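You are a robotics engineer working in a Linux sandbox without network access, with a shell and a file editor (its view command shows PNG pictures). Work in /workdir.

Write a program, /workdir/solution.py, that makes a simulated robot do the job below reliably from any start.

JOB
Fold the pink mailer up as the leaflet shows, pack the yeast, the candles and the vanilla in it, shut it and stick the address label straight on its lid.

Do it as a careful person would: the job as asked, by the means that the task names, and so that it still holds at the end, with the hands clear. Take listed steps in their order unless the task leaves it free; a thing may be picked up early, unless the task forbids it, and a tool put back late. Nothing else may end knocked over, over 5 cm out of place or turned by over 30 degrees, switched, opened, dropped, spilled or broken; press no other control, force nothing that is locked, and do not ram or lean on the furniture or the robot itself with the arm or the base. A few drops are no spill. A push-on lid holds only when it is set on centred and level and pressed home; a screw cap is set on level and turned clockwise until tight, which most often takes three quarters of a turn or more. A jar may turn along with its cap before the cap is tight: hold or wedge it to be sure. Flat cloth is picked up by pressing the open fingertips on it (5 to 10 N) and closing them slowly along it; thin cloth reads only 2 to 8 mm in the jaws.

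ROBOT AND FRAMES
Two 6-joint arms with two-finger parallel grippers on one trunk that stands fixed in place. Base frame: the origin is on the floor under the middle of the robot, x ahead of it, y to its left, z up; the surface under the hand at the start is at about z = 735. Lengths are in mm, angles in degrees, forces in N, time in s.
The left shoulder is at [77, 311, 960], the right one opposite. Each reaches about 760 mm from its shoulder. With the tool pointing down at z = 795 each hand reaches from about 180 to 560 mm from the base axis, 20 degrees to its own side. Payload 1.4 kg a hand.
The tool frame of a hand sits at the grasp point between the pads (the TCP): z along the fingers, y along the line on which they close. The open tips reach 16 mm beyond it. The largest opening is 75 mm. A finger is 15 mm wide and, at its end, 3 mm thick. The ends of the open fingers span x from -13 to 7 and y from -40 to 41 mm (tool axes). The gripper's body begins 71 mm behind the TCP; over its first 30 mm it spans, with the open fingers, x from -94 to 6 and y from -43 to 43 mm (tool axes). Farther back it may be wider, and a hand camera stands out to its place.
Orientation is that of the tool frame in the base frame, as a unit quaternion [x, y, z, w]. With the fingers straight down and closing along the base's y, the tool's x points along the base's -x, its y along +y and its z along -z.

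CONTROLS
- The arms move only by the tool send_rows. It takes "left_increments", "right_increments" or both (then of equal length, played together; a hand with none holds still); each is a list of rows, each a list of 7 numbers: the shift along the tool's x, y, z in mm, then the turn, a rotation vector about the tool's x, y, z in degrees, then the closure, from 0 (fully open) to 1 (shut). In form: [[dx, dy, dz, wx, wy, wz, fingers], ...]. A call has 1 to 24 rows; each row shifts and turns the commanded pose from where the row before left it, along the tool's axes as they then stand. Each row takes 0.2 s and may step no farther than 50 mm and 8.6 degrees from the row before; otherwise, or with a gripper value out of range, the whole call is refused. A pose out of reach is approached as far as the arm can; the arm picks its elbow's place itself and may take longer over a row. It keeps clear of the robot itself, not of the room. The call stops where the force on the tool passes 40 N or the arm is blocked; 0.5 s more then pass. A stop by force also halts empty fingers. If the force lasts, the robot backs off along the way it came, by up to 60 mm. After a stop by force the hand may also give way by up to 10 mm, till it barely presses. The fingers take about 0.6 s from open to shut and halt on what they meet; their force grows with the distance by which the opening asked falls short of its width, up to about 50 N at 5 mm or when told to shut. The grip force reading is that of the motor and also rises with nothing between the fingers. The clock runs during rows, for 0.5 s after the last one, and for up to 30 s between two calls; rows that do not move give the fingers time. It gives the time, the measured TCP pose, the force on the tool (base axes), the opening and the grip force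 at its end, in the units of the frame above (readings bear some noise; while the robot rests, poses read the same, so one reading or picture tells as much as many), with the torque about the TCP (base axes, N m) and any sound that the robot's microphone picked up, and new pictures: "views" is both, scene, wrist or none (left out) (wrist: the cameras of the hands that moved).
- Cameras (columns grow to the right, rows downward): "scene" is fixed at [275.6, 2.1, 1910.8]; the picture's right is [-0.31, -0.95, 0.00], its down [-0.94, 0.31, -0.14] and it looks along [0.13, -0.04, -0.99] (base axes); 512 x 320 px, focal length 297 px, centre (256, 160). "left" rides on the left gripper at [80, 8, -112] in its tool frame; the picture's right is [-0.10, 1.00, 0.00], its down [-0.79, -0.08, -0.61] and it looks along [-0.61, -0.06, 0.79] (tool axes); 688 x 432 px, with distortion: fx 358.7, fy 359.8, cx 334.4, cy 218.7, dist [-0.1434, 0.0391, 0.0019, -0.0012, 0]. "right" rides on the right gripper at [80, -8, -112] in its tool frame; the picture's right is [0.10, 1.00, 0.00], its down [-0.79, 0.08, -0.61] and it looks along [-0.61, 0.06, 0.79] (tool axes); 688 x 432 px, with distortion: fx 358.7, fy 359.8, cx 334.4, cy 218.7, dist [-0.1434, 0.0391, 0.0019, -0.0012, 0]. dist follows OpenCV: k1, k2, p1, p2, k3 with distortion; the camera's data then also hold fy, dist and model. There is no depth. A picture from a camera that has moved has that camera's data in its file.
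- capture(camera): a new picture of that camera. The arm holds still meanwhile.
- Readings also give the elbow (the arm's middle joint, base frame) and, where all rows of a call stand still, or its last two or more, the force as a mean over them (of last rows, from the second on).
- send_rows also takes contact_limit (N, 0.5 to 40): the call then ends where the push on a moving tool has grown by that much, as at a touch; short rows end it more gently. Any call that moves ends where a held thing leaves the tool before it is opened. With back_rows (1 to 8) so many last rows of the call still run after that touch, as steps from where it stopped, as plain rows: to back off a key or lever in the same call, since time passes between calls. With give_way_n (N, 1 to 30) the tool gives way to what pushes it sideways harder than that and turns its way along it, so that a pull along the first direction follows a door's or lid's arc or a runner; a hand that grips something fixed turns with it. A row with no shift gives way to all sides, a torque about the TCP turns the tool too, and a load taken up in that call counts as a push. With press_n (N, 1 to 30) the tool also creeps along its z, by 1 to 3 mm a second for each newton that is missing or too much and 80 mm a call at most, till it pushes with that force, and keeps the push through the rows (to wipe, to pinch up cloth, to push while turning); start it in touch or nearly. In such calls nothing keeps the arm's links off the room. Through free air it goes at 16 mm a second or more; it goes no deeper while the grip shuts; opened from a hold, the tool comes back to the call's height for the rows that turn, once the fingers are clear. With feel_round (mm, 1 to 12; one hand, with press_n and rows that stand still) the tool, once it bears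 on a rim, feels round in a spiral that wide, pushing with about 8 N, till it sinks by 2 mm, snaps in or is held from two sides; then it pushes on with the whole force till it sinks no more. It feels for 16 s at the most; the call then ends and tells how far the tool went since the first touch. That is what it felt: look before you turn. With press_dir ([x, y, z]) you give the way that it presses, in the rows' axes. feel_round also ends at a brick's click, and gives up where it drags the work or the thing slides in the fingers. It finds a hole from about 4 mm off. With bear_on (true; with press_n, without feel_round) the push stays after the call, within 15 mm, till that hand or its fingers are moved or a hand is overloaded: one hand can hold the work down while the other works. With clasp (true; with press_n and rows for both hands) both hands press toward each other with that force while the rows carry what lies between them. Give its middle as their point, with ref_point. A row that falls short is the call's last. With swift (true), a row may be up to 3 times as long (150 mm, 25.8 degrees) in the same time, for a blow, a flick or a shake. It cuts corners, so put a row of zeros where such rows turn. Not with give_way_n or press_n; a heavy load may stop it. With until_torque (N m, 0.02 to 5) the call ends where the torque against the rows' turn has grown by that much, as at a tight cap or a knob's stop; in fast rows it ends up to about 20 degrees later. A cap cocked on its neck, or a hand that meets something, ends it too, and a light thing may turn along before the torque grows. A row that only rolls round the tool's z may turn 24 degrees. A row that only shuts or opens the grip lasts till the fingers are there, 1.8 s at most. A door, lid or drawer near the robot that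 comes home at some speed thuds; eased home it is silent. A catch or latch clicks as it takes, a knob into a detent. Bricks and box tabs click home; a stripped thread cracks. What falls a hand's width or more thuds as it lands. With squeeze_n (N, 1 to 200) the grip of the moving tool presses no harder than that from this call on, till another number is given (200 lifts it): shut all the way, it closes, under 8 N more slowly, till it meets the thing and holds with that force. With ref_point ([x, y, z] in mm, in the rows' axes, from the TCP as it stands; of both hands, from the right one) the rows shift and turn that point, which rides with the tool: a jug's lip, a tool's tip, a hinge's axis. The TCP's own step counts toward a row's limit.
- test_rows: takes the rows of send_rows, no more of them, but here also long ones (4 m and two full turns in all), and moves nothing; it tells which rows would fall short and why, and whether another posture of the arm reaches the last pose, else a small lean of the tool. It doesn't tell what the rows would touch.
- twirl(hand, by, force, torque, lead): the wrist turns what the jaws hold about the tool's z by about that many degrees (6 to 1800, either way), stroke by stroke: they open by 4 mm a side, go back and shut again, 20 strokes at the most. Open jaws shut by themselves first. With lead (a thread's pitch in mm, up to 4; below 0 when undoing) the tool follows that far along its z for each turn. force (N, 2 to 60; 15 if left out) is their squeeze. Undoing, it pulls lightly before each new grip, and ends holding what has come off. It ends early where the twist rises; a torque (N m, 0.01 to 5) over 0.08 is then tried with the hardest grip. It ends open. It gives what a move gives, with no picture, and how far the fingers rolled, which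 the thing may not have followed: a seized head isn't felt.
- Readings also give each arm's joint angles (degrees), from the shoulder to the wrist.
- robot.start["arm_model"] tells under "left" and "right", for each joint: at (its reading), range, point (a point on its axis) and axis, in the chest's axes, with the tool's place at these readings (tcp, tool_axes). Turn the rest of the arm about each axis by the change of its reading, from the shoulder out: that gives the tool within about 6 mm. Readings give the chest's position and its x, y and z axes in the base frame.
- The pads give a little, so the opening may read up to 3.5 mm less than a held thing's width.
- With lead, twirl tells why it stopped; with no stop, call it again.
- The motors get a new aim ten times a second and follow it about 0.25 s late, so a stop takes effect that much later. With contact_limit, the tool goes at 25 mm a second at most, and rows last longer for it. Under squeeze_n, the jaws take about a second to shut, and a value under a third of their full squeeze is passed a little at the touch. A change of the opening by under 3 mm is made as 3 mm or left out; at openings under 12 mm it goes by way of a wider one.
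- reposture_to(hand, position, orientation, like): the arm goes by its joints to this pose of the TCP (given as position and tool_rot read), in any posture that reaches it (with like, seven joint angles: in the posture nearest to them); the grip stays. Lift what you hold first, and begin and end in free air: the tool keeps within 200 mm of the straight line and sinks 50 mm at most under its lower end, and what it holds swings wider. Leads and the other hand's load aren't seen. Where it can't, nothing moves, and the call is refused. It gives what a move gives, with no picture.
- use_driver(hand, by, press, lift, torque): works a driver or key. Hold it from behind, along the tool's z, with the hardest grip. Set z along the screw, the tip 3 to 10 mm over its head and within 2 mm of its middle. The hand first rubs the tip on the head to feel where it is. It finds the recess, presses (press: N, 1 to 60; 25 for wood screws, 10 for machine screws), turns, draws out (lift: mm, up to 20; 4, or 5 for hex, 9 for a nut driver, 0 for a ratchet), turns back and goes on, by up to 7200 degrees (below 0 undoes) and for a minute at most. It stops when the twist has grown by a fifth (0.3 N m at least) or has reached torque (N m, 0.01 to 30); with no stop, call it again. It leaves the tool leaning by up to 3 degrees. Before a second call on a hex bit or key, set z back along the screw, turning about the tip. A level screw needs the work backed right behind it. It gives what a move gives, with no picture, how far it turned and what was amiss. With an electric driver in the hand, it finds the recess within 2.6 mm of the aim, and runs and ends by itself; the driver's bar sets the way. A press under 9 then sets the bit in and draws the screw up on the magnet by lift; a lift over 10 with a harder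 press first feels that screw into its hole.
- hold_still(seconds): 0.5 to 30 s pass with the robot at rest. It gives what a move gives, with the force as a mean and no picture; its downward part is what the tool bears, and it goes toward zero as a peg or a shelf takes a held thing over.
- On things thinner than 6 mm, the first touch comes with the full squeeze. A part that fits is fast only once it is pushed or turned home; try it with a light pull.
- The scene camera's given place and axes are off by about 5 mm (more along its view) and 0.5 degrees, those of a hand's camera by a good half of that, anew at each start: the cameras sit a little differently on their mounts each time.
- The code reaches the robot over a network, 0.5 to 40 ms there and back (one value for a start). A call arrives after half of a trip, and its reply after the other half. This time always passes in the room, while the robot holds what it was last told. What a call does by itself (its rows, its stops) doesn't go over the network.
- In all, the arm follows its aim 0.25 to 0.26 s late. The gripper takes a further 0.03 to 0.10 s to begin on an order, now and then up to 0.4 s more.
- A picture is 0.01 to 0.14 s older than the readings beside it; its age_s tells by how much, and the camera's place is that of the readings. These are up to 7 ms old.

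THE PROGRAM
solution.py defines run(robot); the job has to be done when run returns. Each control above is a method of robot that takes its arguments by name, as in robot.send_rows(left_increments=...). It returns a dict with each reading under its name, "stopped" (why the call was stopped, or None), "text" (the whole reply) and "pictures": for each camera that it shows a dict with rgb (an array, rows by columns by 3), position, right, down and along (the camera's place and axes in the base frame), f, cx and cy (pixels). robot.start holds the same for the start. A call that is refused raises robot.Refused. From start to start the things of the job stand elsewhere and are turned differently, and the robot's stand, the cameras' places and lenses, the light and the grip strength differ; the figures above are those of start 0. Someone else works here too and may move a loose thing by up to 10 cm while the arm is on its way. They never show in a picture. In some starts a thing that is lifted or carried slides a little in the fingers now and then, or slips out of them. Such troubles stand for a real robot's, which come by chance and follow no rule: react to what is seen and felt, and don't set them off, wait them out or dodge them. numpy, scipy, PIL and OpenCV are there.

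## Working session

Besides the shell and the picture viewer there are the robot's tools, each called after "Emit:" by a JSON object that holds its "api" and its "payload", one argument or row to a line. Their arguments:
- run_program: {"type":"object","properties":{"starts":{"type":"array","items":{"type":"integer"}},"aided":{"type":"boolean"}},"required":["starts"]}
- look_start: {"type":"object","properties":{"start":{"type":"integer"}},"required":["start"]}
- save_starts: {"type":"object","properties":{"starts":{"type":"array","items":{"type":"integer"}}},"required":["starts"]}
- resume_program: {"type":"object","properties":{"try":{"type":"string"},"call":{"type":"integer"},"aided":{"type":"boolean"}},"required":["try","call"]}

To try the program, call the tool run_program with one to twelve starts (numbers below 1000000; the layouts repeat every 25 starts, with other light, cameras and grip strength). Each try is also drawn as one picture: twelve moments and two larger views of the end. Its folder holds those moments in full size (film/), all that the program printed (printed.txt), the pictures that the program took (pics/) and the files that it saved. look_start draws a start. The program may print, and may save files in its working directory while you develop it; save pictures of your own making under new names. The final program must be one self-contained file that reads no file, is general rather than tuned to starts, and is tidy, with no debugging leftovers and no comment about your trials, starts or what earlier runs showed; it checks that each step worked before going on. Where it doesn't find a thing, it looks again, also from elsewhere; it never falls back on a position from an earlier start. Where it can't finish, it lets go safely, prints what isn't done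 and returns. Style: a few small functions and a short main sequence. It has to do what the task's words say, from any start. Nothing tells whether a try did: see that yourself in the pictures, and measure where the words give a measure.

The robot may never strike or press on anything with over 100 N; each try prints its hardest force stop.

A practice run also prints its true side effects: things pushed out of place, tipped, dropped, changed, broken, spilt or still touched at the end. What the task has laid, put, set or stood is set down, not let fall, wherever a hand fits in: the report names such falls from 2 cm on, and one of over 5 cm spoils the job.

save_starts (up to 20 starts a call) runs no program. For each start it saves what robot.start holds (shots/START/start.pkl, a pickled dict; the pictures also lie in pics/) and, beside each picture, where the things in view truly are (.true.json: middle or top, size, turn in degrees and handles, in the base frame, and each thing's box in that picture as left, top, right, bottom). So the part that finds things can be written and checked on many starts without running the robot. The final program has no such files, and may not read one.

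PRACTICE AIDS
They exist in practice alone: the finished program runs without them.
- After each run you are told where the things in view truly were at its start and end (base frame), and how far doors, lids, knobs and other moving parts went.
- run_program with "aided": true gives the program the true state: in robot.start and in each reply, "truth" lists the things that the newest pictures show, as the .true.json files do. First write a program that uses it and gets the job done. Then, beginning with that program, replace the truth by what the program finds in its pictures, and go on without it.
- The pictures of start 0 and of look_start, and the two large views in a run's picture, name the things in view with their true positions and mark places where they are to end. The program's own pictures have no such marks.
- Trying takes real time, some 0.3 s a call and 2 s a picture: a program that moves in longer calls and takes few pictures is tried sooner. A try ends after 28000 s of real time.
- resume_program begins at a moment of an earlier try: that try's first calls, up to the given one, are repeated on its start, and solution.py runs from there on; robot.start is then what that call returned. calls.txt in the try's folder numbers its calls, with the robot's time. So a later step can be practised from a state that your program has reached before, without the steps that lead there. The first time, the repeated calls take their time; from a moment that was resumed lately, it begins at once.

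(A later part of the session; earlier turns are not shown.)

```bash
cd /workdir; cat src/d_fold.py src/h_main.py src/i_run.py
```

```text
# ---- Folding the walls ----


def hold(bot, arm, box, spot, R, force=20, height=130):
    """Press something to the table with closed fingers."""
    arm.use()
    side, at = box.toward(arm), vec(*spot)
    bot.travel(arm, side(at + height * Z, R), grip=1)
    bot.go(arm, side(at + 15 * Z, R))
    bot.go(arm, side(at, R), side(at, R, -force * Z), step=5)


def clamp(bot, arm, box, spot, R):
    """Hold the box down by one of its walls."""
    side, at = box.toward(arm), vec(*spot)
    arm.use()
    bot.travel(arm, side(at + 80 * Z, R), grip=0.4)
    bot.land(arm, side(at, R), 35 * Z)
    bot.jaws(arm, 0, rows=5, squeeze_n=40)
    if arm.width < 1:
        raise Failed("the wall was missed")
    bot.go(arm, side(at, R, -16 * Z), step=5)
    show(bot, arm, side, 'clamped')


def crease(bot, arm, box, hinge, out, length, R, angle, attempt, by_ear=False):
    """Break a flat panel's crease: one finger presses by the hinge, the other grips the free edge, and the hand rolls.

    Each attempt takes a slightly different place and dip of the hand. Gives whether the panel stayed in the fingers.
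    """
    side, out = box.toward(arm), vec(*out, 0)
    axis, press = np.cross(out, Z), -23 * Z
    inner = -arm.side * np.sign(R[:, 1] @ out) * Y
    opening = min(75, length + 6)
    shift, dip = ((0, 2.5), (1, 1.5), (0, 0.8), (3, 1.8), (2, 3.5), (-1, 1.5), (2, 0.3))[attempt % 7]
    pivot, level = vec(*hinge, CARD) + out * (length - opening + shift), turn(axis, -dip) @ R
    arm.use(inner * (opening / 2 + 3))
    bot.travel(arm, side(pivot + 100 * Z, level), grip=1 - opening / 75)
    bot.land(arm, side(pivot + 8 * Z, level))
    bot.go(arm, side(pivot, level), side(pivot, level, press), step=4)
    bot.jaws(arm, length - 9, rows=5, squeeze_n=10)
    show(bot, arm, side, 'pinched')
    arm.use(inner * (arm.width / 2 + 4.5))
    pivot[:2] = side.local(arm.aim.p)[:2]
    bot.go(arm, side(pivot, turn(axis, 2) @ R, press), step=0.6)
    show(bot, arm, side, 'begun')
    if by_ear:  # a harder squeeze would drag the pressing finger over the ear
        for part, squeeze in ((7, 12), (14, 13), (22, 14), (32, 14), (42, 14)):
            bot.go(arm, side(pivot, turn(axis, part) @ R, press), step=2, squeeze_n=squeeze)
            show(bot, arm, side, 'begun')
    bot.go(arm, side(pivot, turn(axis, angle) @ R, press), step=4, squeeze_n=14 if by_ear else 20)
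    bot.wait(2)
    show(bot, arm, side, 'rolled')
    held = arm.width > length - 8
    rolled = turn(axis, 0.7 * (angle - 14)) @ R
    bot.go(arm, side(pivot, rolled, press), side(pivot + 3 * Z, rolled), step=5)
    bot.go(arm, side(pivot + 3 * Z - 25 * rolled[:, 2], rolled), step=8, grip=1 - min(75, length + 5) / 75, squeeze_n=200)
    bot.go(arm, side(pivot + vec(10, 70, 110), R))
    arm.use()
    arm.busy = False
    return held


# How a fingertip pushes each panel round. A row gives, for one angle of the fold: the tip's place on the flat
# blank and its distance behind the panel, the hand's bearing and leans, the push, and the jaws' opening.
STROKES = {
    "back": [(10, 262, 70, 26, 180, -33, 46, 0.3, 0), (45, 258, 60, 24, 180, -30, 48, 1.2, 0),
             (70, 272, 60, 16, 180, -20, 48, 1.3, 0), (90, 270, 60, 7, 180, -12, 50, 1.3, 0), (140, 270, 60, 4, 180, 0, 50, 1.4, 0)],
    "front": [(12, -130, 60, 10, 90, -20, 25, 0, 0), (22, -127, 60, 13, 90, -20, 25, 0.5, 0), (45, -124, 60, 9.5, 90, -20, 25, 3.5, 0),
              (62, -121, 60, 7, 90, -21, 25, 4, 0), (76, -114, 60, 5, 90, -21, 25, 4, 0), (90, -110, 60, 3.5, 90, -22, 25, 4.5, 0),
              (132, -110, 60, 3, 90, -14, 25, 5, 0), (150, -112, 60, 3, 90, -8, 22, 11, 0)],
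    "back ear": [(-15, 90, 140, 8, 195, -10, 48, 0, 0), (20, 90, 139, 4, 200, -10, 48, 2, 0),
                 (90, 90, 137, 4, 220, -25, 42, 2, 0), (150, 90, 139, 2, 240, -38, 28, 2, 0), (160, 90, 140, 2, 244, -38, 25, 2, 0)],
    "side": [(14, 24, 237, 12, 180, -20, 25, 0, 0), (22, 24, 234, 16, 180, -22, 25, 0.3, 0), (52, 24, 226, 10, 180, -34, 22, 1.2, 0),
             (82, 24, 224, 4, 180, -44, 15, 1.3, 0), (97, 24, 224, 4, 180, -44, 10, 1.3, 72), (128, 24, 224, 4, 180, -44, 14, 2, 72),
             (154, 24, 224, 3, 180, -44, 21, 3, 72), (167, 24, 224, 2, 180, -44, 23, 3, 62), (180, 25, 223, 1, 180, -44, 21, 3.5, 59),
             (213, 28, 222, 0, 180, -44, 10, 5, 50), (240, 30, 224, 0, 180, -42, 2, 4, 38), (255, 30, 224, 0, 180, -42, -2, 2, 27),
             (270, 30, 224, 0, 180, -42, -2, 0, 14)],
}
ROLLING = 185  # from this angle of the side stroke on, the second finger keeps the outer wall upright


def stroke_pose(side, name, folds, angle):
    """The hand's pose and opening at one angle of a stroke, and the directions in which the card then holds the hand."""
    keys = np.array(STROKES[name])
    u, v, behind, bearing, ahead, outward, push, opening = (np.interp(angle, keys[:, 0], k) for k in keys.T[1:])
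    tool, pull, held = hand(bearing, ahead, outward), 0, [Y]
    if name == "back":
        R, t = lift({"back": angle, "lid": min(8, angle / 6)}, "flap")
    elif name == "front":
        R, t = lift({name: angle}, name)
    elif name == "back ear":
        R, t = lift({**folds, (name, 1): angle}, (name, 1))
        held = []
    elif folds["inner"] > 70 and angle < ROLLING:  # rolled in before: the second finger first puts the outer wall back up
        R, t = lift({("outer", 1): min(90, angle - ROLLING + 100)}, ("outer", 1))
        tool = turn(X, np.interp(angle, (125, ROLLING), (-42, -22))) @ hand(180, -44, 0)
        return side(R @ vec(u, 154, 0) + t - 37 * tool[:, 1], tool, np.interp(angle, (135, 175), (0, 4)) * R[:, 2]), 74, [side.axes @ X]
    else:
        top = np.interp(angle, (22, 52, 213, 270), (0, 9, 13, 70))
        outer = np.clip(angle - top - max(26, min(70, folds["inner"] + 5)), 0, 90)
        R, t = lift({("outer", 1): outer, ("top", 1): top, ("inner", 1): angle - outer - top}, ("inner", 1))
        tool, held = turn(X, -outward) @ hand(bearing, ahead, 0), [X, Y] if angle >= ROLLING else [X]
        pull = np.interp(angle, (110, 140, 170, 182, 213, 240, 262), (0, 2, 2, 3.5, 6, 5, 1)) * (Y + 0.5 * (angle >= ROLLING) * Z)
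    tip = R @ vec(u, v, -behind) + t + tool[:, 1] * np.sign(tool[1, 1]) * opening / 2
    tip[2] = max(tip[2], 11)
    return side(tip, tool, push * R[:, 2] - pull), opening, [side.axes @ d for d in held]


def stroke(bot, arm, box, name, folds, start, top, away):
    """Come in from `away` and push a panel round from start to top degrees."""
    side = box.toward(arm)
    arm.use()
    (p, R, _), opening, _ = stroke_pose(side, name, folds, start)
    near = p + side.axes @ away
    bot.travel(arm, Pose(vec(*near[:2], max(near[2] + 30, TABLE + 130)), R), grip=1 - opening / 75)
    bot.go(arm, Pose(near + 30 * Z, R), Pose(near + 12 * Z, R))
    arm.sync()
    bot.go(arm, Pose(near, R), Pose(p, R), step=9)
    arm.sync()
    unloaded = arm.bias.copy()
    for angle in [*np.linspace(start, top, round((top - start) / 13) + 1)[1:], top, top]:
        pose, opening, held = stroke_pose(side, name, folds, angle)
        if len(held) > 1 and unloaded is not None:
            arm.bias, unloaded = unloaded, None
        for _ in range(4):
            bot.go(arm, pose, step=12, grip=1 - opening / 75, squeeze_n=10)
            push = without(pose.f, held)
            lag = (pose.p - arm.pose.p) @ push / max(0.1, norm(push))
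            show(bot, arm, side, '%s %d' % (name, angle), pose)
            arm.sync(*held)
            if lag < 4.5:
                break
        else:
            raise Failed(f"the {name} panel did not give way")


def relax(bot, arm, box, name, folds, top, away):
    """Let a panel spring back gently and leave it."""
    side = box.toward(arm)
    angles = np.linspace(top, 0.7 * (top - 20) - 15, 7)[1:]
    poses = [stroke_pose(side, name, folds, angle)[0] for angle in angles]
    arm.bias *= 0
    bot.go(arm, *[Pose(p, R, f * share) for (p, R, f), share in zip(poses, (0.8, 0.6, 0.4, 0.2, 0, 0))], step=12)
    bot.go(arm, Pose(poses[-1].p + side.axes @ away, poses[-1].R))
    show(bot, arm, side, name + ' left')
    rise(bot, arm)


def turn_ear(bot, arm, box, start, splayed):
    """Take a front ear that stands at start degrees by its top edge, and turn it in well past square. One that is splayed back is swept up first."""
    side = box.toward(arm)

    def at(angle, above=0):
        R, t = lift({"front": 87, ("front ear", 1): angle}, ("front ear", 1))
        tool = lift({"front": 87, ("front ear", 1): max(angle, 30)}, ("front ear", 1))[0] @ turn(Z, 10) @ frame(X, -Y)
        return side(R @ vec(-114, 126, CARD / 2) + t + above * Z, tool)

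    gripped = max(start, 30)
    arm.use()
    p, R, _ = at(start)
    p = p + splayed * side.axes @ vec(-12, -23, 0)
    bot.travel(arm, Pose(p + 90 * Z, R), grip=0 if splayed else 0.2)
    bot.land(arm, Pose(p, R), 35 * Z)
    if splayed:
        bot.go(arm, at(gripped), step=6, grip=0.4)
    bot.go(arm, *[at(gripped)] * 3, step=6, grip=1, squeeze_n=20)
    show(bot, arm, side, 'gripped')
    bot.go(arm, *map(at, np.linspace(gripped, 156, 13)[1:]))
    bot.wait(4)
    show(bot, arm, side, 'turned')
    bot.go(arm, *map(at, (135, 115, 95)))
    bot.jaws(arm, 22, squeeze_n=200)
    bot.go(arm, at(95, 40), at(95, 100))
    show(bot, arm, side, 'ear left')
    rise(bot, arm)


def anchor(bot, arm, box, back):
    """Pull the back wall upright by one of its ears, and hold the mailer down by it."""
    side = box.toward(arm)

    def at(wall, ear, above=0, press=0):
        R, t = lift({"back": wall, ("back ear", 1): ear}, ("back ear", 1))
        tool = hand(180, 48 - wall, 0)
        return side(R @ vec(98, 136, CARD / 2) + t - above * tool[:, 2], tool, -press * Z)

    arm.use()
    bot.travel(arm, at(back, 78, 110), grip=0.35)
    bot.land(arm, at(back, 78), 35 * Z)
    bot.jaws(arm, 0, squeeze_n=40)
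    show(bot, arm, side, 'gripped')
    if arm.width < 1:
        raise Failed("the back ear was missed")
    bot.go(arm, at(85, 88, press=4), at(85.5, 88, press=11), step=4)
    show(bot, arm, side, 'anchored')


def seat(bot, arm, box):
    """Push the rolled-in wall flat with one finger, without pinching it, and press on its top with the palm till the tabs click."""
    side, clicks = box.toward(arm), bot.clicks

    def at(height, out=0, press=0):
        return side((-42, 95.3, height), hand(180, -45, 0), (0, out, -press))

    arm.use((47, 0, -47))
    arm.bias *= 0
    for out in (7, 7, 8, 6, 9, 7, 8):
        with tolerating():
            bot.jaws(arm, 18, squeeze_n=200)
            bot.go(arm, at(30, 3), step=5)
            tab(bot, arm, 'leant')
            bot.jaws(arm, 10.8)
            if not 9.6 < arm.width < 12:
                continue
            bot.go(arm, at(17, out - 1, 4), at(17, out, 12), at(17, out, 29), step=3)
            bot.wait(2)
            tab(bot, arm, 'pressed')
            bot.go(arm, at(17, 1, 29), step=3)
            bot.wait(1.5)
            bot.go(arm, at(17, 0, 12), step=3)
        tab(bot, arm, 'eased')
        if bot.clicks >= clicks + 2:
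            break
    else:
        raise Failed("the side wall's tabs did not click")
    with tolerating():
        bot.jaws(arm, 17)
        bot.go(arm, at(19, 0, 27), step=3)
        bot.wait(1.5)
        tab(bot, arm, 'home')
        bot.go(arm, at(19, 0, 10), step=3)


def fold_side(bot, arm, box, outer, inner):
    """Raise a side wall whose two panels are bent by these angles, roll it in over the ears and lock it."""
    if outer < 8 and inner < 35:
        start, away = 14, 18 * Y
    else:
        start, away = outer - 13 + (inner if inner <= 70 else ROLLING - 100), vec(0, 14, 4)
    stroke(bot, arm, box, "side", {"inner": inner}, start, 240, away)
    bot.go(arm, *[stroke_pose(box.toward(arm), "side", {"inner": inner}, 262)[0]] * 5, step=4, grip=1, squeeze_n=25)
    bot.jaws(arm, 0, squeeze_n=45)
    bot.wait(2)
    tab(bot, arm, 'pinched')
    if not 7 < arm.width < 12:
        raise Failed("the side wall did not roll in over the ears")
    seat(bot, arm, box)


# ---- The steps ----


def crease_side(bot, arm, helper, box, attempt):
    crease(bot, arm, box.place, (9, 174), (0, 1), 67, hand(180, -15, 0), 42, attempt)


def lift_back(bot, arm, helper, box, attempt):
    """Raise the back wall and lid part way, which leaves room to push the mailer on from the robot."""
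    if box["back"] < 13:
        if not crease(bot, arm, box.place, (65.5, 116), (1, 0), 65.5, hand(90, 0, 0), 52, attempt, by_ear=True):
            raise Failed("the back wall slipped out of the fingers")
    hold(bot, helper, box.place, (5, 10, CARD), hand(90, -20, 15))
    stroke(bot, arm, box.place, "back", {}, 10, 90, 40 * Y)
    bot.wait(2)
    relax(bot, arm, box.place, "back", {}, 90, vec(0, 60, 20))


def crease_front(bot, arm, helper, box, attempt):
    crease(bot, arm, box.place, (-61.5, 60), (-1, 0), 69, hand(90, 0, 18), 41, attempt)


def raise_front(bot, arm, helper, box, attempt):
    top = 147 if box["front"] < 70 else 152
    hold(bot, helper, box.place, (32, 30, CARD), hand(90, 0, 35))
    stroke(bot, arm, box.place, "front", {}, max(12, box["front"] - 12), top, -20 * X)
    bot.wait(5)
    relax(bot, arm, box.place, "front", {}, top, vec(-15, 0, 20))
    box["front ear", LEFT] = box["front ear", RIGHT] = -14


def raise_back(bot, arm, helper, box, attempt):
    hold(bot, helper, box.place, (-5, 150, CARD), hand(180, 0, 40))
    stroke(bot, arm, box.place, "back", {}, box["back"] - 8, 136, 40 * Y)
    bot.wait(5)
    relax(bot, arm, box.place, "back", {}, 136, vec(0, 60, 20))


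def turn_back_ear(bot, arm, helper, box, attempt):
    hold(bot, helper, box.place, (0, 22, CARD), hand(90, 0, 30), height=170)
    stroke(bot, arm, box.place, "back ear", {"back": 69}, -15, 157 + attempt / 2, vec(5, 45, 35))
    bot.wait(4)
    relax(bot, arm, box.place, "back ear", {"back": 69}, 157, vec(0, 30, 40))
    box["back"] = 66


def turn_front_ear(bot, arm, helper, box, attempt):
    ear = box["front ear", arm.side]
    hold(bot, helper, box.place, (0, 135, CARD), hand(90, 0, 35), force=15)
    turn_ear(bot, arm, box.place, ear if ear > 45 else 0, attempt > 0 and ear <= 45)


def lock_side(bot, arm, helper, box, attempt):
    if box["outer", helper.side] > 85:
        clamp(bot, helper, box.place, (-15, 95, 50), hand(180, -29, 0))
    else:
        anchor(bot, helper, box.place, box["back"])
    outer, inner = box["outer", arm.side], box["top", arm.side] + box["inner", arm.side]
    box["top", arm.side] = 30
    fold_side(bot, arm, box.place, outer, inner)
    for name in ("front ear", "back ear", "top"):
        box[name, arm.side] = 90
    box["front"] = box["back"] = 90


def clamp_front(bot, arm, box):
    clamp(bot, arm, box.place, (-61.5, 45, 46), hand(90, 0, 48))


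def turn_flap(bot, arm, helper, box, attempt):
    clamp_front(bot, helper, box)
    bend_flap(bot, arm, box.place)
    box["lid"] = -9


def turn_wing(bot, arm, helper, box, attempt):
    clamp_front(bot, helper, box)
    fold_wing(bot, arm, box.place)
    box["lid"] = -9


def shut(bot, arm, helper, box, attempt):
    if attempt % 2 and box["lid"] < 30:  # a wing may have caught on its wall
        for pair in (bot.arms, bot.arms[::-1]):
            turn_wing(bot, *pair, box, attempt)
            for each in pair:
                let_go(bot, each)
            look(bot, box)
    shut_lid(bot, arm, box.place, box["lid"])


def folding(action, side, goals, least=None):
    """A step in which the hand on one side repeats an action that should leave some folds at these goals.

    It is done when a look shows the first of them bent by at least that angle. With no angle given, the action itself tells.
    """
    panel = next(iter(goals))

    def step(bot, table):
        box = table.box
        for attempt in range(8):
            if max(box["outer", LEFT], box["outer", RIGHT]) < 10 and not at_station(table, 1.5):
                bring_to_station(bot, table)
            arm, helper = bot.arms[::side or (LEFT if box.state[1] > bot.origin[1] else RIGHT)]
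            sure = False
            with tolerating():
                action(bot, arm, helper, box, attempt)
                sure = not least
            let_go(bot, arm)
            let_go(bot, helper)
            for name, angle in goals.items():
                box[name] = angle
            look(bot, box, [] if sure else list(goals))
            if sure or least and box[panel] >= least - 0.5 * attempt:
                if goals[panel] > 80:
                    box[panel] = goals[panel]
                return
        raise Failed(f"the fold stays at {box[panel]:.0f} degrees")

    return step


def settle(bot, table):
    bring_to_station(bot, table)
    calibrate(bot, table.box)


def push_on(bot, table):
    table.station[0] = bot.origin[0] + 408
    bring_to_station(bot, table)


def swing(bot, table):
    """Turn the shut box so that the label hand can meet it square."""
    table.station = vec(bot.origin[0] + 455, table.station[1] + 15, 24)
    bring_to_station(bot, table, 2.5)


def fetch_label(bot, table):
    """Bring the label over the box with the right hand; gives that hand's axes in the label's frame."""
    label, arm = table.label, bot.right
    for attempt in range(5):
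        view = first(see_from(bot, arm, label.place.world(75 * Z), label.place(Z, hand(90, lean, 0)).R, (250,)) for lean in (-45, -30, -15, 0))
        if not spot(view, label, label.state[:2], 40, label.state[2] + np.arange(-20, 21, 10)):
            find(bot, table, label)
            if attempt == 0:
                continue
        cart(bot, label, 'label')
        taking, R = pinch_axes(arm, label.place)
        print('skew', np.degrees(rotvec(taking @ hand(90, -45, 0).T)))
        with tolerating():
            take_label(bot, arm, label.place, taking)
        with tolerating():
            rise(bot, arm)
        bot.travel(arm, peeled(Place(*label_state(table.box)), R, 125, 72), grip=1)
        if not spot(see(bot), label, label.state[:2], 15, label.state[2:]):
            return R
    raise Failed("the label did not come off the feeder")


def label_box(bot, table):
    box, (left, right) = table.box, bot.arms
    R = fetch_label(bot, table)
    stick_label(bot, right, left, aim_label(bot, right, left, box, R), Place(*label_state(box)), R)
    lookout(bot, right, box)
    dab(bot, left, Place(*label_state(box)))
    look(bot, box)
    for arm in bot.arms:
        withdraw(bot, arm)
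    stuck, wanted = Block("pale", 85, 60, 71, 71), label_state(box)
    seen = spot(overview(bot), stuck, wanted[:2], 25, wanted[2] + vec(-12, 0, 12))
    cart(bot, stuck, 'stuck')
    if not seen or abs(stuck.state[2] - wanted[2]) > 6:
        raise Failed("the label does not show straight on the lid")


LEFT, RIGHT, NEARER = 1, -1, 0
STEPS = {
    "find the things": survey,
    "move the cartons aside": clear_station,
    "lay the blank straight": settle,
    "crease the left wall": folding(crease_side, LEFT, {("inner", LEFT): 21}, 14),
    "crease the right wall": folding(crease_side, RIGHT, {("inner", RIGHT): 21}, 14),
    "lift the lid": folding(lift_back, NEARER, {"back": 41}, 30),
    "push the blank on": push_on,
    "crease the front wall": folding(crease_front, NEARER, {"front": 20}, 14),
    "raise the front wall": folding(raise_front, NEARER, {"front": 86}, 76),
    "raise the back wall": folding(raise_back, NEARER, {"back": 76}, 69),
    "turn in the left back ear": folding(turn_back_ear, LEFT, {("back ear", LEFT): 89}, 70),
    "turn in the right back ear": folding(turn_back_ear, RIGHT, {("back ear", RIGHT): 89}, 70),
    "turn in the left front ear": folding(turn_front_ear, LEFT, {("front ear", LEFT): 89}, 60),
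    "turn in the right front ear": folding(turn_front_ear, RIGHT, {("front ear", RIGHT): 89}, 60),
    "lock the left wall": folding(lock_side, LEFT, {("outer", LEFT): 90, ("inner", LEFT): 90}),
    "lock the right wall": folding(lock_side, RIGHT, {("outer", RIGHT): 90, ("inner", RIGHT): 90}),
    "pack the cartons": pack,
    "bend the flap": folding(turn_flap, LEFT, {"flap": 66}, 42),
    "fold the left wing": folding(turn_wing, LEFT, {("wing", LEFT): 90}, 76),
    "fold the right wing": folding(turn_wing, RIGHT, {("wing", RIGHT): 90}, 76),
    "shut the lid": folding(shut, NEARER, {"lid": 91, "flap": 88}, 87.5),
    "turn the box": swing,
    "stick on the label": label_box,
}


def run(robot):
    bot, table = Bot(robot), Table()
    for done, step in enumerate(STEPS.values()):
        try:
            step(bot, table)
        except Exception as trouble:
            print(f"Stopped: {trouble}. Not done: {', '.join(list(STEPS)[done:])}.")
            break
    else:
        print("The mailer is folded, packed, shut and labelled.")
    for action in (let_go, withdraw):
        for arm in bot.arms:
            with tolerating():
                action(bot, arm)
```

```bash
cd /workdir; cat src/c2_look.py src/d2_set.py src/f_lid.py
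```

```text
# ---- Looking, and calibrating the arms ----


SIGHT = unit((-0.37, 0, 0.93))  # a hand camera's line of sight just over the fingertips, in tool axes
FINGERTIPS = np.array([(4, 38.5, 0), (4, -38.5, 0)])  # the corners of the open tips that it sees, from TIP
POSTURES = [(180, -15, 0), (180, -29, 15), (180, -10, 45), (220, -25, 40), (255, 0, 40), (135, -20, 30),
            (90, 0, 35), (105, -10, 45), (90, -20, 20), (90, -40, 0), (90, 0, 5)]


def see(bot, arm=None):
    """A new view from the scene camera, or from this arm's."""
    name = arm.name if arm else "scene"
    return View(bot.robot.capture(camera=name)["pictures"][name], bot.arms, arm)


def see_from(bot, arm, target, R, distances):
    """A view of target from the first of these distances at which the open hand can take the axes R."""
    arm.use()
    for distance in distances:
        pose = Pose(target - R @ (arm.mount[0] + distance * SIGHT), R)
        if pose.p[2] > target[2] + 60 and arm.reaches(pose):
            bot.travel(arm, pose, grip=0)
            bot.wait(0.5)
            return see(bot, arm)


def fingertip(view, point):
    """The pixel at which a dark fingertip ends, looked for near where this point should show."""
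    u, v = np.int32(view.project(point[None])[0])
    window = cv2.resize(view.light[v - 22:v + 26, u - 24:u + 24], None, fx=4, fy=4, interpolation=cv2.INTER_CUBIC)
    dark, bright = np.percentile(window, 3), np.median(window[:40])
    parts = cv2.connectedComponents(np.uint8(window < (dark + bright) / 2))[1]
    if bright < dark + 120 or not parts[-1].any():
        return np.full(2, np.nan)
    rows, columns = np.nonzero(parts == np.bincount(parts[-1][parts[-1] > 0]).argmax())
    top = np.sort(rows)[min(12, len(rows) - 1)]
    return (vec(columns[rows < top + 12].mean(), top) + 0.5) / 4 - 0.5 + (u - 24, v - 22)


def adjust(arm, views, box):
    """Fit the arm's calibration to its views of the mailer and of its own fingertips; gives how well they then agree."""

    def tips(view, cal):
        p, R, _ = arm.true_pose(view.q, cal, view.sag)
        return p + view.rest + FINGERTIPS @ R.T

    def scene(cal):
        for view in views:
            view.mount(cal)
        return [(view, box.outlines(view, box.state)) for view in views]

    def tips_off(cal):
        return np.nan_to_num(views[0].project(tips(views[0], cal)) - seen).ravel() / 0.7

    seen = np.ma.median(np.ma.masked_invalid([[fingertip(view, tip) for tip in tips(view, arm.cal)] for view in views]), 0).filled(np.nan)
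    spread = np.repeat((3, 3, 15, 2.5, 0.3), 3)
    cal, share = fit(scene, "pink", np.zeros(15), spread, (60, 45, 30, 20, 12, 8, 8), 11, tips_off)
    if share > 0.6:
        arm.cal = cal
    return share


def calibrate(bot, box):
    """Learn where each hand truly is by looking at the flat blank with it from several sides."""
    for arm in bot.arms:
        for _ in range(3):
            before, side = box.state.copy(), Place(0, 0, 0, arm.side)
            target = np.maximum(box.place.world(50 * X), (430, -np.inf, 0))
            views = [see_from(bot, arm, target, side(Z, hand(*posture)).R, (290, 260, 330)) for posture in POSTURES]
            views = [view for view in views if view]
            withdraw(bot, arm)
            look(bot, box)
            if len(views) > 2 and norm(box.state - before) < 2 and adjust(arm, views, box) > 0.6:
                break
        else:
            raise Failed(f"the {arm.name} hand's camera did not show the blank where expected")


def rise(bot, arm, height=170):
    """Take the load off a hand and lift it straight up."""
    p, R, _ = arm.aim
    arm.bias *= 0
    ups = [Pose(p + up * Z, R) for up in np.linspace(6, max(12, TABLE + height - p[2]), 4)]
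    bot.go(arm, *ups[:1], *[pose for pose in ups if arm.solve(pose, arm.q_aim)[1] < 1][-1:])
    arm.busy = False


def let_go(bot, arm):
    """Unload a hand that is at work, open it, and draw it back along its fingers and then up."""
    for aside in (0, 12, 25):
        if arm.busy:
            arm.bias *= 0
            with tolerating():
                bot.go(arm, Pose(arm.pose.p + aside * vec(1, 0.5 * arm.side, 0), arm.aim.R))
            if arm.width > 1.5:
                bot.jaws(arm, min(75, arm.width + 25), squeeze_n=200)
            p, R, _ = arm.aim
            ways = [Pose(p - back * R[:, 2], R) for back in (65, 40, 15)]
            with tolerating():
                bot.go(arm, next(filter(arm.reaches, ways), Pose(p + 5 * Z, R)), step=15)
                arm.use()
                rise(bot, arm)


def withdraw(bot, arm, x=200, y=490):
    """Take a raised hand out of the scene camera's sight of the table."""
    arm.use()
    bot.travel(arm, Pose(vec(x, arm.side * y, TABLE + 240), DOWN), grip=0)


def overview(bot):
    """A view from the scene camera. Where that looks in from the side, the arm on its side swings inward for it."""
    in_the_way = [arm for arm in bot.arms if arm.side * bot.scene_camera[1] > 480]
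    for arm in in_the_way:
        withdraw(bot, arm)
        withdraw(bot, arm, 240, 45)
    view = see(bot)
    for arm in in_the_way:
        withdraw(bot, arm)
    return view


def lookout(bot, arm, box):
    """A view of the mailer from this hand's side."""
    side = box.place.toward(arm)
    return see_from(bot, arm, side.world((-10, 65, 25)), side(Z, hand(105, -10, 35)).R, (400, 370, 340, 310))


def locate(box, views, loose):
    """Fit the mailer to these views: first where it is expected, else wherever it has got to. Gives whether it was found."""
    expected, best = box.state.copy(), (0.5, None)
    for bent in (None, 1, 0.5, 0)[:4 if loose else 2]:
        box.state = expected.copy()
        if bent is not None:
            for name in loose[:1]:
                box[name] *= bent
            search(views[0], box, expected[:2], 130, expected[2] + np.arange(-48, 49, 4))
        for _ in range(2):
            for name in loose:
                box.scan(views, name, expected[3 + FOLDS.index(name)])
            slack = [6 if name in loose else len(views) * (box[name] != 0) for name in FOLDS]
            share = refine(box, views, np.r_[10, 10, 5, slack * (box.state[3:] < 80)])  # upright panels hardly show in the outline
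        if share > best[0] + 0.03:
            best = share, box.state
        if share > 0.75:
            break
    box.state = expected if best[1] is None else best[1]
    return best[1] is not None


def look(bot, box, loose=()):
    """Find the mailer anew: with the scene camera and, unless it is flat, from both lookouts. The loose folds may stand at any angle."""
    raised = bool(loose) or box["front"] > 45
    for with_hands in (raised, not raised):
        views = [lookout(bot, arm, box) if with_hands else withdraw(bot, arm) for arm in bot.arms]
        if locate(box, [overview(bot), *filter(None, views)], loose):
            return
    raise Failed("the mailer is not to be seen as it should be")


# ---- Laying the table out ----


class Table:
    """What lies on the table, and the place at which the mailer is folded."""

    def __init__(self):
        self.box = Mailer()
        self.cartons = {"yeast": Block("yellow", 75, 50, 0, 20), "candles": Block("blue", 85, 42, 0, 18), "vanilla": Block("green", 66, 46, 0, 18)}
        self.label, self.feeder = Block("white", 85, 60, 75, 75), Block(None, 118, 120, 0, 75)
        self.edge, self.station = 0.0, np.zeros(3)

    def gap(self, thing, state):
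        """How near a thing in this state would come to the others."""
        others = [other.footprint(other.state) for other in (self.box, self.feeder, *self.cartons.values()) if other is not thing]
        return cdist(thing.footprint(state), np.vstack(others)).min()


def front_edge(view):
    """The x at which the bright table top begins."""
    light, bare = (view.from_above(image, vec(100, -550, TABLE), 4, 240)[0][:, :80] for image in (view.light, view.free * (view.tints["pink"] < 0)))
    return 108 + 4 * ((light[:, 4:] - light[:, :-4]) * bare[:, 4:] * bare[:, :-4]).sum(0).argmax()


def spot(view, thing, near, reach, headings, spread=(10, 10, 5)):
    """Whether a small thing shows within reach of near; if so its state is set."""
    before = thing.state
    if view and search(view, thing, near, reach, headings) + refine(thing, [view], spread, (5, 5, 3, 3)) > 1.05:
        return True
    thing.state = before
    return False


def find(bot, table, thing):
    """Look for a carton or the label: with the scene camera, then with that of the hand on its side."""
    arm, y, headings = (bot.right, -450, range(-45, 46, 9)) if thing is table.label else (bot.left, 220, range(-90, 90, 10))
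    withdraw(bot, arm)
    if spot(overview(bot), thing, vec(table.edge + 290, y), 280, headings):
        return
    for y in (400, 200, 560, 0):
        target = vec(table.edge + 250, arm.side * y, TABLE)
        if spot(see_from(bot, arm, target, hand(180, -15, 0), (400, 360)), thing, target[:2], 230, headings):
            return
    raise Failed(f"nothing {thing.colour} is to be seen")


def survey(bot, table):
    """Find everything, and choose a place for the folding that is clear of the feeder."""
    for arm in bot.arms:
        withdraw(bot, arm)
    view = overview(bot)
    table.edge = front_edge(view)
    search(view, table.box, vec(420, -50), 330, range(-180, 180, 6))
    look(bot, table.box)
    calibrate(bot, table.box)
    for thing in (*table.cartons.values(), table.label):
        find(bot, table, thing)
    table.feeder.state = np.r_[table.label.place.world(40 * X)[:2], table.label.state[2]]
    x = np.clip(bot.origin[0] + 372, table.edge + 72, table.edge + 160)
    table.station = vec(x, np.clip(table.feeder.footprint(table.feeder.state)[:, 1].max() + 350, *(bot.origin[1] + vec(-42, 25))), 0)


def route(bot, table):
    """States through which the blank gets to its station, keeping clear of other things, the table's back and the trunk."""
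    box, start, shares = table.box, table.box.state[:3], np.linspace(0, 1, 13)[:, None]
    short = wrap(table.station[2] - start[2])

    def gaps(state):
        xs = box.footprint(state)[:, 0]
        return table.gap(box, state), table.edge + 495 - xs.max(), xs.min() - 130, xs.mean() - table.edge, state[0] - bot.origin[0] - 315

    def cost(path):
        return (np.maximum(wanted - [*map(gaps, path)], 0) ** 2).sum() + 3 * abs(np.diff(path, axis=0)).sum()

    wanted = np.minimum(30, gaps(table.station))
    return min((start + shares * np.r_[table.station[:2] - start[:2], swing] + np.sin(np.pi * shares) * bend
                for swing in (short, short - math.copysign(360, short)) for bend in corners((0, -50, 50), (0, -50, 50), (0,))), key=cost)


def slide(bot, arms, path):
    """Move hands that press on a thing so that it goes along path, then ease their sideways push."""
    spots = {arm: Place(*path[0]).local(arm.pose.p) for arm in arms}
    ways = {arm: np.zeros(3) for arm in arms}
    for i in range(1, len(path) + 7):
        targets, state = {}, path[min(i, len(path) - 1)]
        for arm in arms:
            p, R, f = arm.aim
            to = np.r_[Place(*state).world(spots[arm])[:2], p[2]]
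            if i < len(path):
                ways[arm] = (to - p) / max(8, norm(to - p))
            targets[arm] = Pose(to, R, f[2] * (Z - 0.4 * ways[arm]))
        if i >= len(path) and all(norm(targets[arm].p - arm.pose.p) < 3 for arm in arms):
            break
        rows = max(len(between(arm.aim, targets[arm], 12, 6)) for arm in arms)
        bot.play({arm: between(arm.aim, targets[arm], 12, 6, rows) for arm in arms})
        for arm in arms:
            arm.sync()
        show(bot, arms[-1], Place(0, 0, 0), 'slide', targets[arms[-1]])
    for arm in arms:
        arm.bias *= 0
    bot.play({arm: [Pose(*arm.aim[:2], arm.push * Z)] * 2 for arm in arms})


def drag(bot, table, thing, spots, path, force):
    """Press on these spots of a thing, each with its own hand, and slide it along path as far as that goes."""

    def works(arm, pose):
        camera = table.feeder.place.local(pose.p + pose.R @ CAMERA)
        return arm.reaches(pose) + 5 * (camera[2] > 105 or abs(camera[:2]).max() > 100)

    with tolerating():
        for arm, spot in spots.items():
            arm.use()
            side, points = Place(0, 0, 0, arm.side), [Place(*state).world(spot + up * Z) for state in path for up in (0, 55)]
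            postures = [hand(*posture) for posture in ((90, 0, 35), (90, 0, 12), (120, 0, 15), (150, -10, 15), (150, -35, 25), (110, -30, 40))]
            R = max(postures, key=lambda R: sum(works(arm, Pose(p, side(Z, R).R)) for p in points))
            hold(bot, arm, side, side.local(points[0]), R, force, height=55)
        slide(bot, list(spots), path)
        thing.state[:3] = path[-1]
    for arm in spots:
        rise(bot, arm, 90)
        withdraw(bot, arm)


def at_station(table, slack=1):
    off = table.box.state[:3] - table.station
    return (abs(vec(*off[:2], wrap(off[2]))) < slack * vec(7, 10, 2.5)).all()


def bring_to_station(bot, table, slack=1):
    """Drag the flat blank or the shut box with both hands till it lies at its station."""
    box = table.box
    for attempt in range(10):
        look(bot, box)
        if at_station(table, slack + attempt / 10):
            box.state[2] = wrap(box.state[2])
            return
        path = route(bot, table)
        path = path[abs(path[:, 2] - path[0, 2]) < 52]
        span = norm(path[-1, :2] - path[0, :2]) + 2 * abs(path[-1, 2] - path[0, 2])
        path = path[np.unique(np.linspace(0, len(path) - 1, int(span / 30) + 2).round().astype(int))]
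        size = vec(40, 70, 70) if box["lid"] > 80 else vec(108, 135, CARD)
        across = turn(Z, -(path[0, 2] + path[-1, 2]) / 2) @ Y
        drag(bot, table, box, {arm: (arm.side * across + Z) * size for arm in bot.arms}, path, 8)
    raise Failed("the mailer could not be brought to its working place")


# ---- The lid ----


UPRIGHT = {"back": 90}


def bend_flap(bot, arm, box):
    """Grip the tuck flap by its corner and turn it forward while the lid leans back."""
    side = box.toward(arm)

    def at(flap, lid, out=0, pull=0):
        R, t = lift({**UPRIGHT, "lid": lid, "flap": flap}, "flap")
        along = turn(Z, 245) @ X
        return side(R @ (vec(286, 58, CARD / 2) - out * along) + t, R @ frame(along, -X), pull * turn(Y, -lid) @ X)

    arm.use()
    bot.travel(arm, at(0, 0, 70), grip=0.2)
    bot.land(arm, at(0, 0), at(0, 0, 25).p - at(0, 0).p)
    bot.jaws(arm, 0, rows=6, squeeze_n=25)
    show(bot, arm, side, 'gripped')
    for flap in (30, 60, 90, 110, 122):
        bot.follow(arm, at(flap, -0.36 * flap, pull=3))
        show(bot, arm, side, 'flap %d' % flap)
    bot.wait(3)
    arm.bias *= 0
    bot.go(arm, at(96, -24), step=8)
    bot.jaws(arm, 30, squeeze_n=200)
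    bot.go(arm, at(96, -24, 60), step=15)
    show(bot, arm, side, 'flap left')
    bot.go(arm, Pose(arm.aim.p + 90 * side.axes[:, 1], arm.aim.R))
    rise(bot, arm)


def fold_wing(bot, arm, box):
    """Push a wing round with one finger, then squeeze it toward the lid."""
    side = box.toward(arm)
    folds = {**UPRIGHT, "lid": -9}
    lid, t = lift(folds, "lid")

    def at(angle, opening, push=0, out=0):
        R, t = lift({**folds, ("wing", 1): angle}, ("wing", 1))
        tool = hand(258, np.interp(angle, (0, 110), (-8, 5)), 44)
        across = tool[:, 1] * np.sign(tool[0, 1])
        return side(R @ vec(178, 130 + out, -3) + t + across * opening / 2, tool, push * R[:, 2])

    arm.use()
    bot.travel(arm, at(-22, 62, out=60), grip=1 - 62 / 75)
    arm.sync()
    for angle, push in ((-22, 0), (0, 1), (25, 3), (50, 3), (75, 3), (95, 3), (115, 3), (135, 3)):
        bot.follow(arm, at(angle, 62, push))
        show(bot, arm, side, 'wing %d' % angle, at(angle, 62, push))
    shut = side(lid @ vec(178, 40, 8) + t, hand(261, 6, 44))
    arm.bias *= 0.5
    bot.go(arm, shut, step=5, grip=1 - 22.5 / 75, squeeze_n=25)
    bot.wait(3)
    show(bot, arm, side, 'pinched')
    arm.bias *= 0
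    bot.go(arm, Pose(shut.p + 22 * side.axes[:, 1], shut.R), step=8, grip=1 - 30 / 75)  # any wider, and the wing would wedge between the jaws
    show(bot, arm, side, 'eased')
    bot.go(arm, at(100, 44), step=8, grip=1 - 44 / 75, squeeze_n=200)
    show(bot, arm, side, 'opened')
    bot.go(arm, Pose(arm.aim.p + side.axes @ vec(0, 85, 20), arm.aim.R), step=15)
    show(bot, arm, side, 'wing left')
    rise(bot, arm)


def shut_lid(bot, arm, box, start):
    """Straddle the lid's front edge, so that one finger tucks the flap in while the other brings the lid down."""
    side = box.toward(arm)

    def move(lid, tip, finger, opening, push):
        tool = turn(Y, np.interp(lid, (-15, 5, 25, 64, 72, 90), (14, 20, 0, -28, -12, -8))) @ hand(90, 0, np.interp(lid, (5, 45, 64), (65, 45, 36)))
        across = tool[:, 1] * np.sign(tool[0, 1])
        if opening is None:
            R, t = lift({**UPRIGHT, "lid": lid}, "lid")
            opening = (t - tip) @ R[:, 2] / (across @ R[:, 2])
        return side(tip - finger * across * opening / 2, tool, push), 1 - opening / 75

    def on_flap(lid, flap, opening=None):
        R, t = lift({**UPRIGHT, "lid": lid, "flap": flap}, "flap")
        push = (flap - 60) / 18 * R[:, 2] if opening else vec(np.interp(lid, (10, 45), (-1, 0)), 0, np.interp(lid, (20, 64), (-3, -2.5)))
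        return move(lid, R @ vec(289, 25, 0) + t, -1, opening, push)

    def on_lid(lid, opening, push):
        R, t = lift({**UPRIGHT, "lid": lid}, "lid")
        return move(lid, R @ vec(208, 25, 0) + t, 1, opening, push * R[:, 2])

    def follow(*steps):
        for pose, grip in steps:
            bot.go(arm, pose, step=6, grip=grip, squeeze_n=15)
            show(bot, arm, side, 'w %.0f' % (75 - 75 * grip), pose)
            if not -11 < (pose.p - arm.pose.p) @ pose.f / max(0.1, norm(pose.f)) < 14:
                raise Failed("the lid did not follow the fingers")
            arm.sync(side.axes[:, 1])

    if start < 62:
        caging = ((0, 60, 70), (10, 76, 60), (17, 90, 53), (21, 102, 44))
        steps = [on_flap(min(start + give, max(start, 45)), flap, opening) for give, flap, opening in caging]
        steps += [on_flap(lid, np.interp(lid, (22, 55), (108, 117))) for lid in (22, 34, 45, 55, 64) if lid > min(start + 24, 50)]
        steps += [on_lid(70, 62, 3), on_lid(78, 75, 4), on_lid(86, 75, 5)]
    else:  # the flap is in already
        steps = [on_lid(start - 3, 75, 0), on_lid((start + 86) / 2, 75, 4), on_lid(86, 75, 5)]
    arm.use((4, 0, 0))
    (p, R, _), grip = steps[0]
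    bot.travel(arm, Pose(p + side.axes @ vec(0, 80, max(30, TABLE + 190 - p[2])), R), grip)
    bot.go(arm, Pose(p + 25 * Z, R))
    arm.sync()
    follow(*steps)
    for push in (8, 16):
        bot.go(arm, on_lid(92, 75, push)[0], step=4)
        show(bot, arm, side, 'push %d' % push)
    bot.wait(5)
    rise(bot, arm)
    show(bot, arm, side, 'left')
```

```bash
cd /workdir; awk '/^== lock the right/{p=1} p' runs/104_start1063/log.txt | cut -c1-200 | tail -n +121 | grep -v ' side ' | tail -60; grep -n -i 'cal\|origin\|station' runs/104_start1063/log.txt | cut -c1-250 | head -20
```

```text
  #932 leant w 18.5 F [0.8 3.5 0.5] at [-43.1 102.8  32.5] 89.7 82.3 98.1 tab 92.0 1.5 clicks 4
  #934 TEXT right hand out of reach, row 11 (row 11: the arm would meet the robot's body; short by 11.0 mm and 2.0 degrees)
A move failed (the right hand fell short); going on.
  #934 eased w 10.9 F [-0.2  8.6 15.2] at [-48.7 105.4  15. ] 89.7 81.9 98.4 tab 91.9 1.5 clicks 4
  #936 leant w 18.5 F [3.2 6.5 5.1] at [-49.  105.1  18.9] 89.7 83.1 97.3 tab 92.0 1.4 clicks 4
  #938 TEXT right hand out of reach, row 1 (row 1: the arm would meet the robot's body; short by 14.0 mm and 2.0 degrees)
A move failed (the right hand fell short); going on.
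  #938 eased w 11.6 F [1.3 7.4 7.5] at [-49.2 105.   17.6] 90.2 83.6 96.7 tab 91.9 1.3 clicks 4
  #940 leant w 18.2 F [3.6 6.9 0.8] at [-46.5 108.4  21.1] 89.7 83.7 96.7 tab 92.0 1.3 clicks 4
  #943 leant w 18.5 F [2.8 6.1 0.5] at [-47.4 107.7  21.5] 89.7 83.4 97.0 tab 92.0 1.3 clicks 4
  #946 leant w 18.5 F [2.  6.9 3.4] at [-48.3 107.8  21. ] 89.7 83.0 97.3 tab 91.9 1.4 clicks 4
  #948 TEXT right hand out of reach, row 1 (row 1: the arm would meet the robot's body; short by 14.0 mm and 3.0 degrees)
A move failed (the right hand fell short); going on.
  #948 eased w 11.9 F [2.  6.8 2.9] at [-50.1 106.4  20.7] 90.3 83.3 97.0 tab 91.9 1.3 clicks 4
  #950 leant w 18.5 F [-4.3  4.9 13.9] at [-46.9 108.2  20.5] 89.7 83.4 97.0 tab 92.0 1.3 clicks 4
  #953 leant w 18.5 F [-1.1  5.2  7.2] at [-47.  106.7  20.4] 90.3 83.8 96.6 tab 92.0 1.2 clicks 4
  #955 TEXT stopped in row 2 (right hand): the held thing left the tool; the commanded pose is now the measured one
#973 look25 [ 373.5 -127.3   -5. ] off [-1.1  0.5  0.2] F=90 B=90 eLF=90 eLB=90 Lo=90 Lt=93(-3) Li=87(+3) eRF=90 eRB=90 Ro=90 Rt=83(-45) Ri=96(-18) 
  #979 clamped l tip -16,92,50 err -1,-3,0 F 2,-1,15 w 8.9 M375,-129 y-4 t0 Ri=96 Rt=83
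  #995 pinched w 9.6 F [-2.  -3.1  4.2] at [28.  96.6 39.5] 90.4 82.5 97.9 tab 92.0 1.4 clicks 4
  #997 leant w 18.5 F [ 0.4  1.5 -0.6] at [-46.6 100.5  30.5] 89.7 81.3 98.4 tab 91.2 1.6 clicks 4
  #999 TEXT right hand out of reach, row 9 (row 9: the arm would meet the robot's body; short by 5.0 mm and 1.0 degrees)
A move failed (the right hand fell short); going on.
  #999 eased w 10.9 F [-2.2  6.  22.2] at [-50.9 101.9  15.5] 89.7 84.6 95.8 tab 92.0 1.2 clicks 4
  #1001 leant w 18.2 F [0.7 7.6 5.5] at [-51.5 104.5  19.4] 89.7 85.0 95.4 tab 92.0 1.1 clicks 4
  #1002 TEXT stopped in row 3 (right hand): the held thing left the tool; the commanded pose is now the measured one
  #1004 TEXT right hand out of reach, row 8 (row 8: the arm would meet the robot's body; short by 4.0 mm and 1.0 degrees)
A move failed (the right hand fell short); going on.
  #1004 eased w 11.2 F [-3.4  6.1 22.8] at [-51.4 104.7  15.9] 89.7 87.4 93.0 tab 92.0 0.9 clicks 4
  #1006 leant w 18.2 F [1.4 6.  6.9] at [-51.9 104.5  19. ] 89.6 89.7 90.7 tab 92.0 0.6 clicks 4
  #1007 TEXT stopped in row 2 (right hand): the held thing left the tool; the commanded pose is now the measured one
  #1009 TEXT right hand out of reach, row 8 (row 8: the arm would meet the robot's body; short by 6.0 mm and 1.0 degrees)
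A move failed (the right hand fell short); going on.
  #1009 eased w 11.2 F [-0.7  5.8 20.4] at [-53.7 104.7  15.8] 90.0 91.0 89.4 tab 92.0 0.4 clicks 4
  #1011 leant w 18.8 F [2.3 7.9 2.1] at [-55.  105.6  18.8] 89.6 93.0 87.4 tab 92.0 0.2 clicks 4
  #1012 TEXT stopped in row 1 (right hand): the held thing left the tool; the commanded pose is now the measured one
  #1014 TEXT right hand out of reach, row 9 (row 9: the arm would meet the robot's body; short by 9.0 mm and 2.0 degrees)
A move failed (the right hand fell short); going on.
  #1014 eased w 11.2 F [-1.6  6.2 19.6] at [-55.1 103.7  15.5] 89.8 93.5 86.8 tab 91.9 0.1 clicks 4
  #1016 leant w 18.5 F [2.2 5.5 2.1] at [-56.  105.   19.2] 89.7 93.5 86.9 tab 92.0 0.1 clicks 4
  #1018 TEXT right hand out of reach, row 1 (row 1: the arm would meet the robot's body; short by 5.0 mm and 1.0 degrees)
A move failed (the right hand fell short); going on.
  #1018 eased w 11.6 F [2.  7.6 6.3] at [-56.9 104.5  17.2] 89.9 93.7 86.7 tab 92.0 0.1 clicks 4
  #1020 leant w 18.2 F [1.7 5.6 0.9] at [-56.1 105.6  19.9] 89.7 93.5 86.9 tab 92.0 0.1 clicks 4
  #1021 TEXT stopped in row 3 (right hand): the held thing left the tool; the commanded pose is now the measured one
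  #1024 leant w 17.8 F [ 0.9  1.3 -1.9] at [-54.6 101.   23.4] 89.6 90.2 89.3 tab 90.9 0.5 clicks 4
  #1026 TEXT right hand out of reach, row 8 (row 8: the arm would meet the robot's body; short by 8.0 mm and 2.0 degrees)
A move failed (the right hand fell short); going on.
  #1026 eased w 9.6 F [-3.9  1.6 25.9] at [-58.8 102.7  15.5] 90.4 90.0 90.4 tab 92.0 0.5 clicks 4
  #1029 TEXT right hand out of reach, row 1 (row 1: the arm would meet the robot's body; short by 11.0 mm and 1.0 degrees)
A move failed (the right hand fell short); going on.
  #1032 TEXT right hand out of reach, row 2 (row 2: the arm would meet the robot's body; short by 15.0 mm and 0.0 degrees)
A move failed (the right hand fell short); going on.
#1050 look26 [ 361.5 -147.9   -6. ] off [-1.1 -0.1 -0.7] F=90 B=90 eLF=90 eLB=90 Lo=90 Lt=92 Li=87(+3) eRF=90 eRB=90 Ro=90 Rt=89(-52) Ri=91(-14) 
  #1055 TEXT left hand out of reach, row 7 (row 7: the arm would meet the robot's body; short by 9.0 mm and 2.0 degrees)
A move failed (the left hand fell short); going on.
  #1056 TEXT left hand out of reach, row 1 (row 1: the arm would meet the robot's body; short by 3.0 mm and 0.0 degrees)
A move failed (the left hand fell short); going on.
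  #1057 TEXT stopped in row 2 (left hand): the force on the tool passed its limit at 80 N (the readings are from after the stop); the commanded pose is now the measured one
FAILED lock the right wall #1057 stopped in row 2 (left hand): the force on the tool passed its limit at 80 N (the readings are from after the stop); the commanded pose is now the measured one ['step'
1:== find the things  resume call 1  t=0
4:cal left 7 0.94 [-0.1 -1.   1.2 -0.6 -0.3  1.1  5.6  6.7  2.3  0.1  1.1 -2.9 -0.1 -0.   0. ]
6:cal right 10 0.87 [-0.2 -2.2  2.6  3.   1.2 -3.6 26.3 11.1 -0.9 -1.8  2.1  0.3 -0.2  0.   0.1]
7:edge 192 station [352.  -33.1   0. ]
12:== move the cartons aside  resume call 102  t=159
28:== lay the blank straight  resume call 168  t=272
43:cal left 10 0.91 [-0.1 -0.9  0.6  0.1 -0.5  1.3  8.   7.4  1.5 -0.2  1.  -3.  -0.1  0.1  0. ]
45:cal right 10 0.87 [-0.6 -1.6  1.8  3.5  1.2 -4.1 23.9 12.6 -1.8 -2.   2.1  0.5 -0.1  0.1  0.1]
46:== crease the left wall  resume call 292  t=474
53:== crease the right wall  resume call 315  t=528
59:== lift the lid  resume call 337  t=577
80:== push the blank on  resume call 386  t=676
92:== crease the front wall  resume call 418  t=738
98:== raise the front wall  resume call 440  t=788
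114:== raise the back wall  resume call 476  t=846
127:== turn in the left back ear  resume call 509  t=915
145:== turn in the right back ear  resume call 547  t=977
163:== turn in the left front ear  resume call 585  t=1039
168:== turn in the right front ear  resume call 613  t=1102
173:== lock the left wall  resume call 640  t=1161
```

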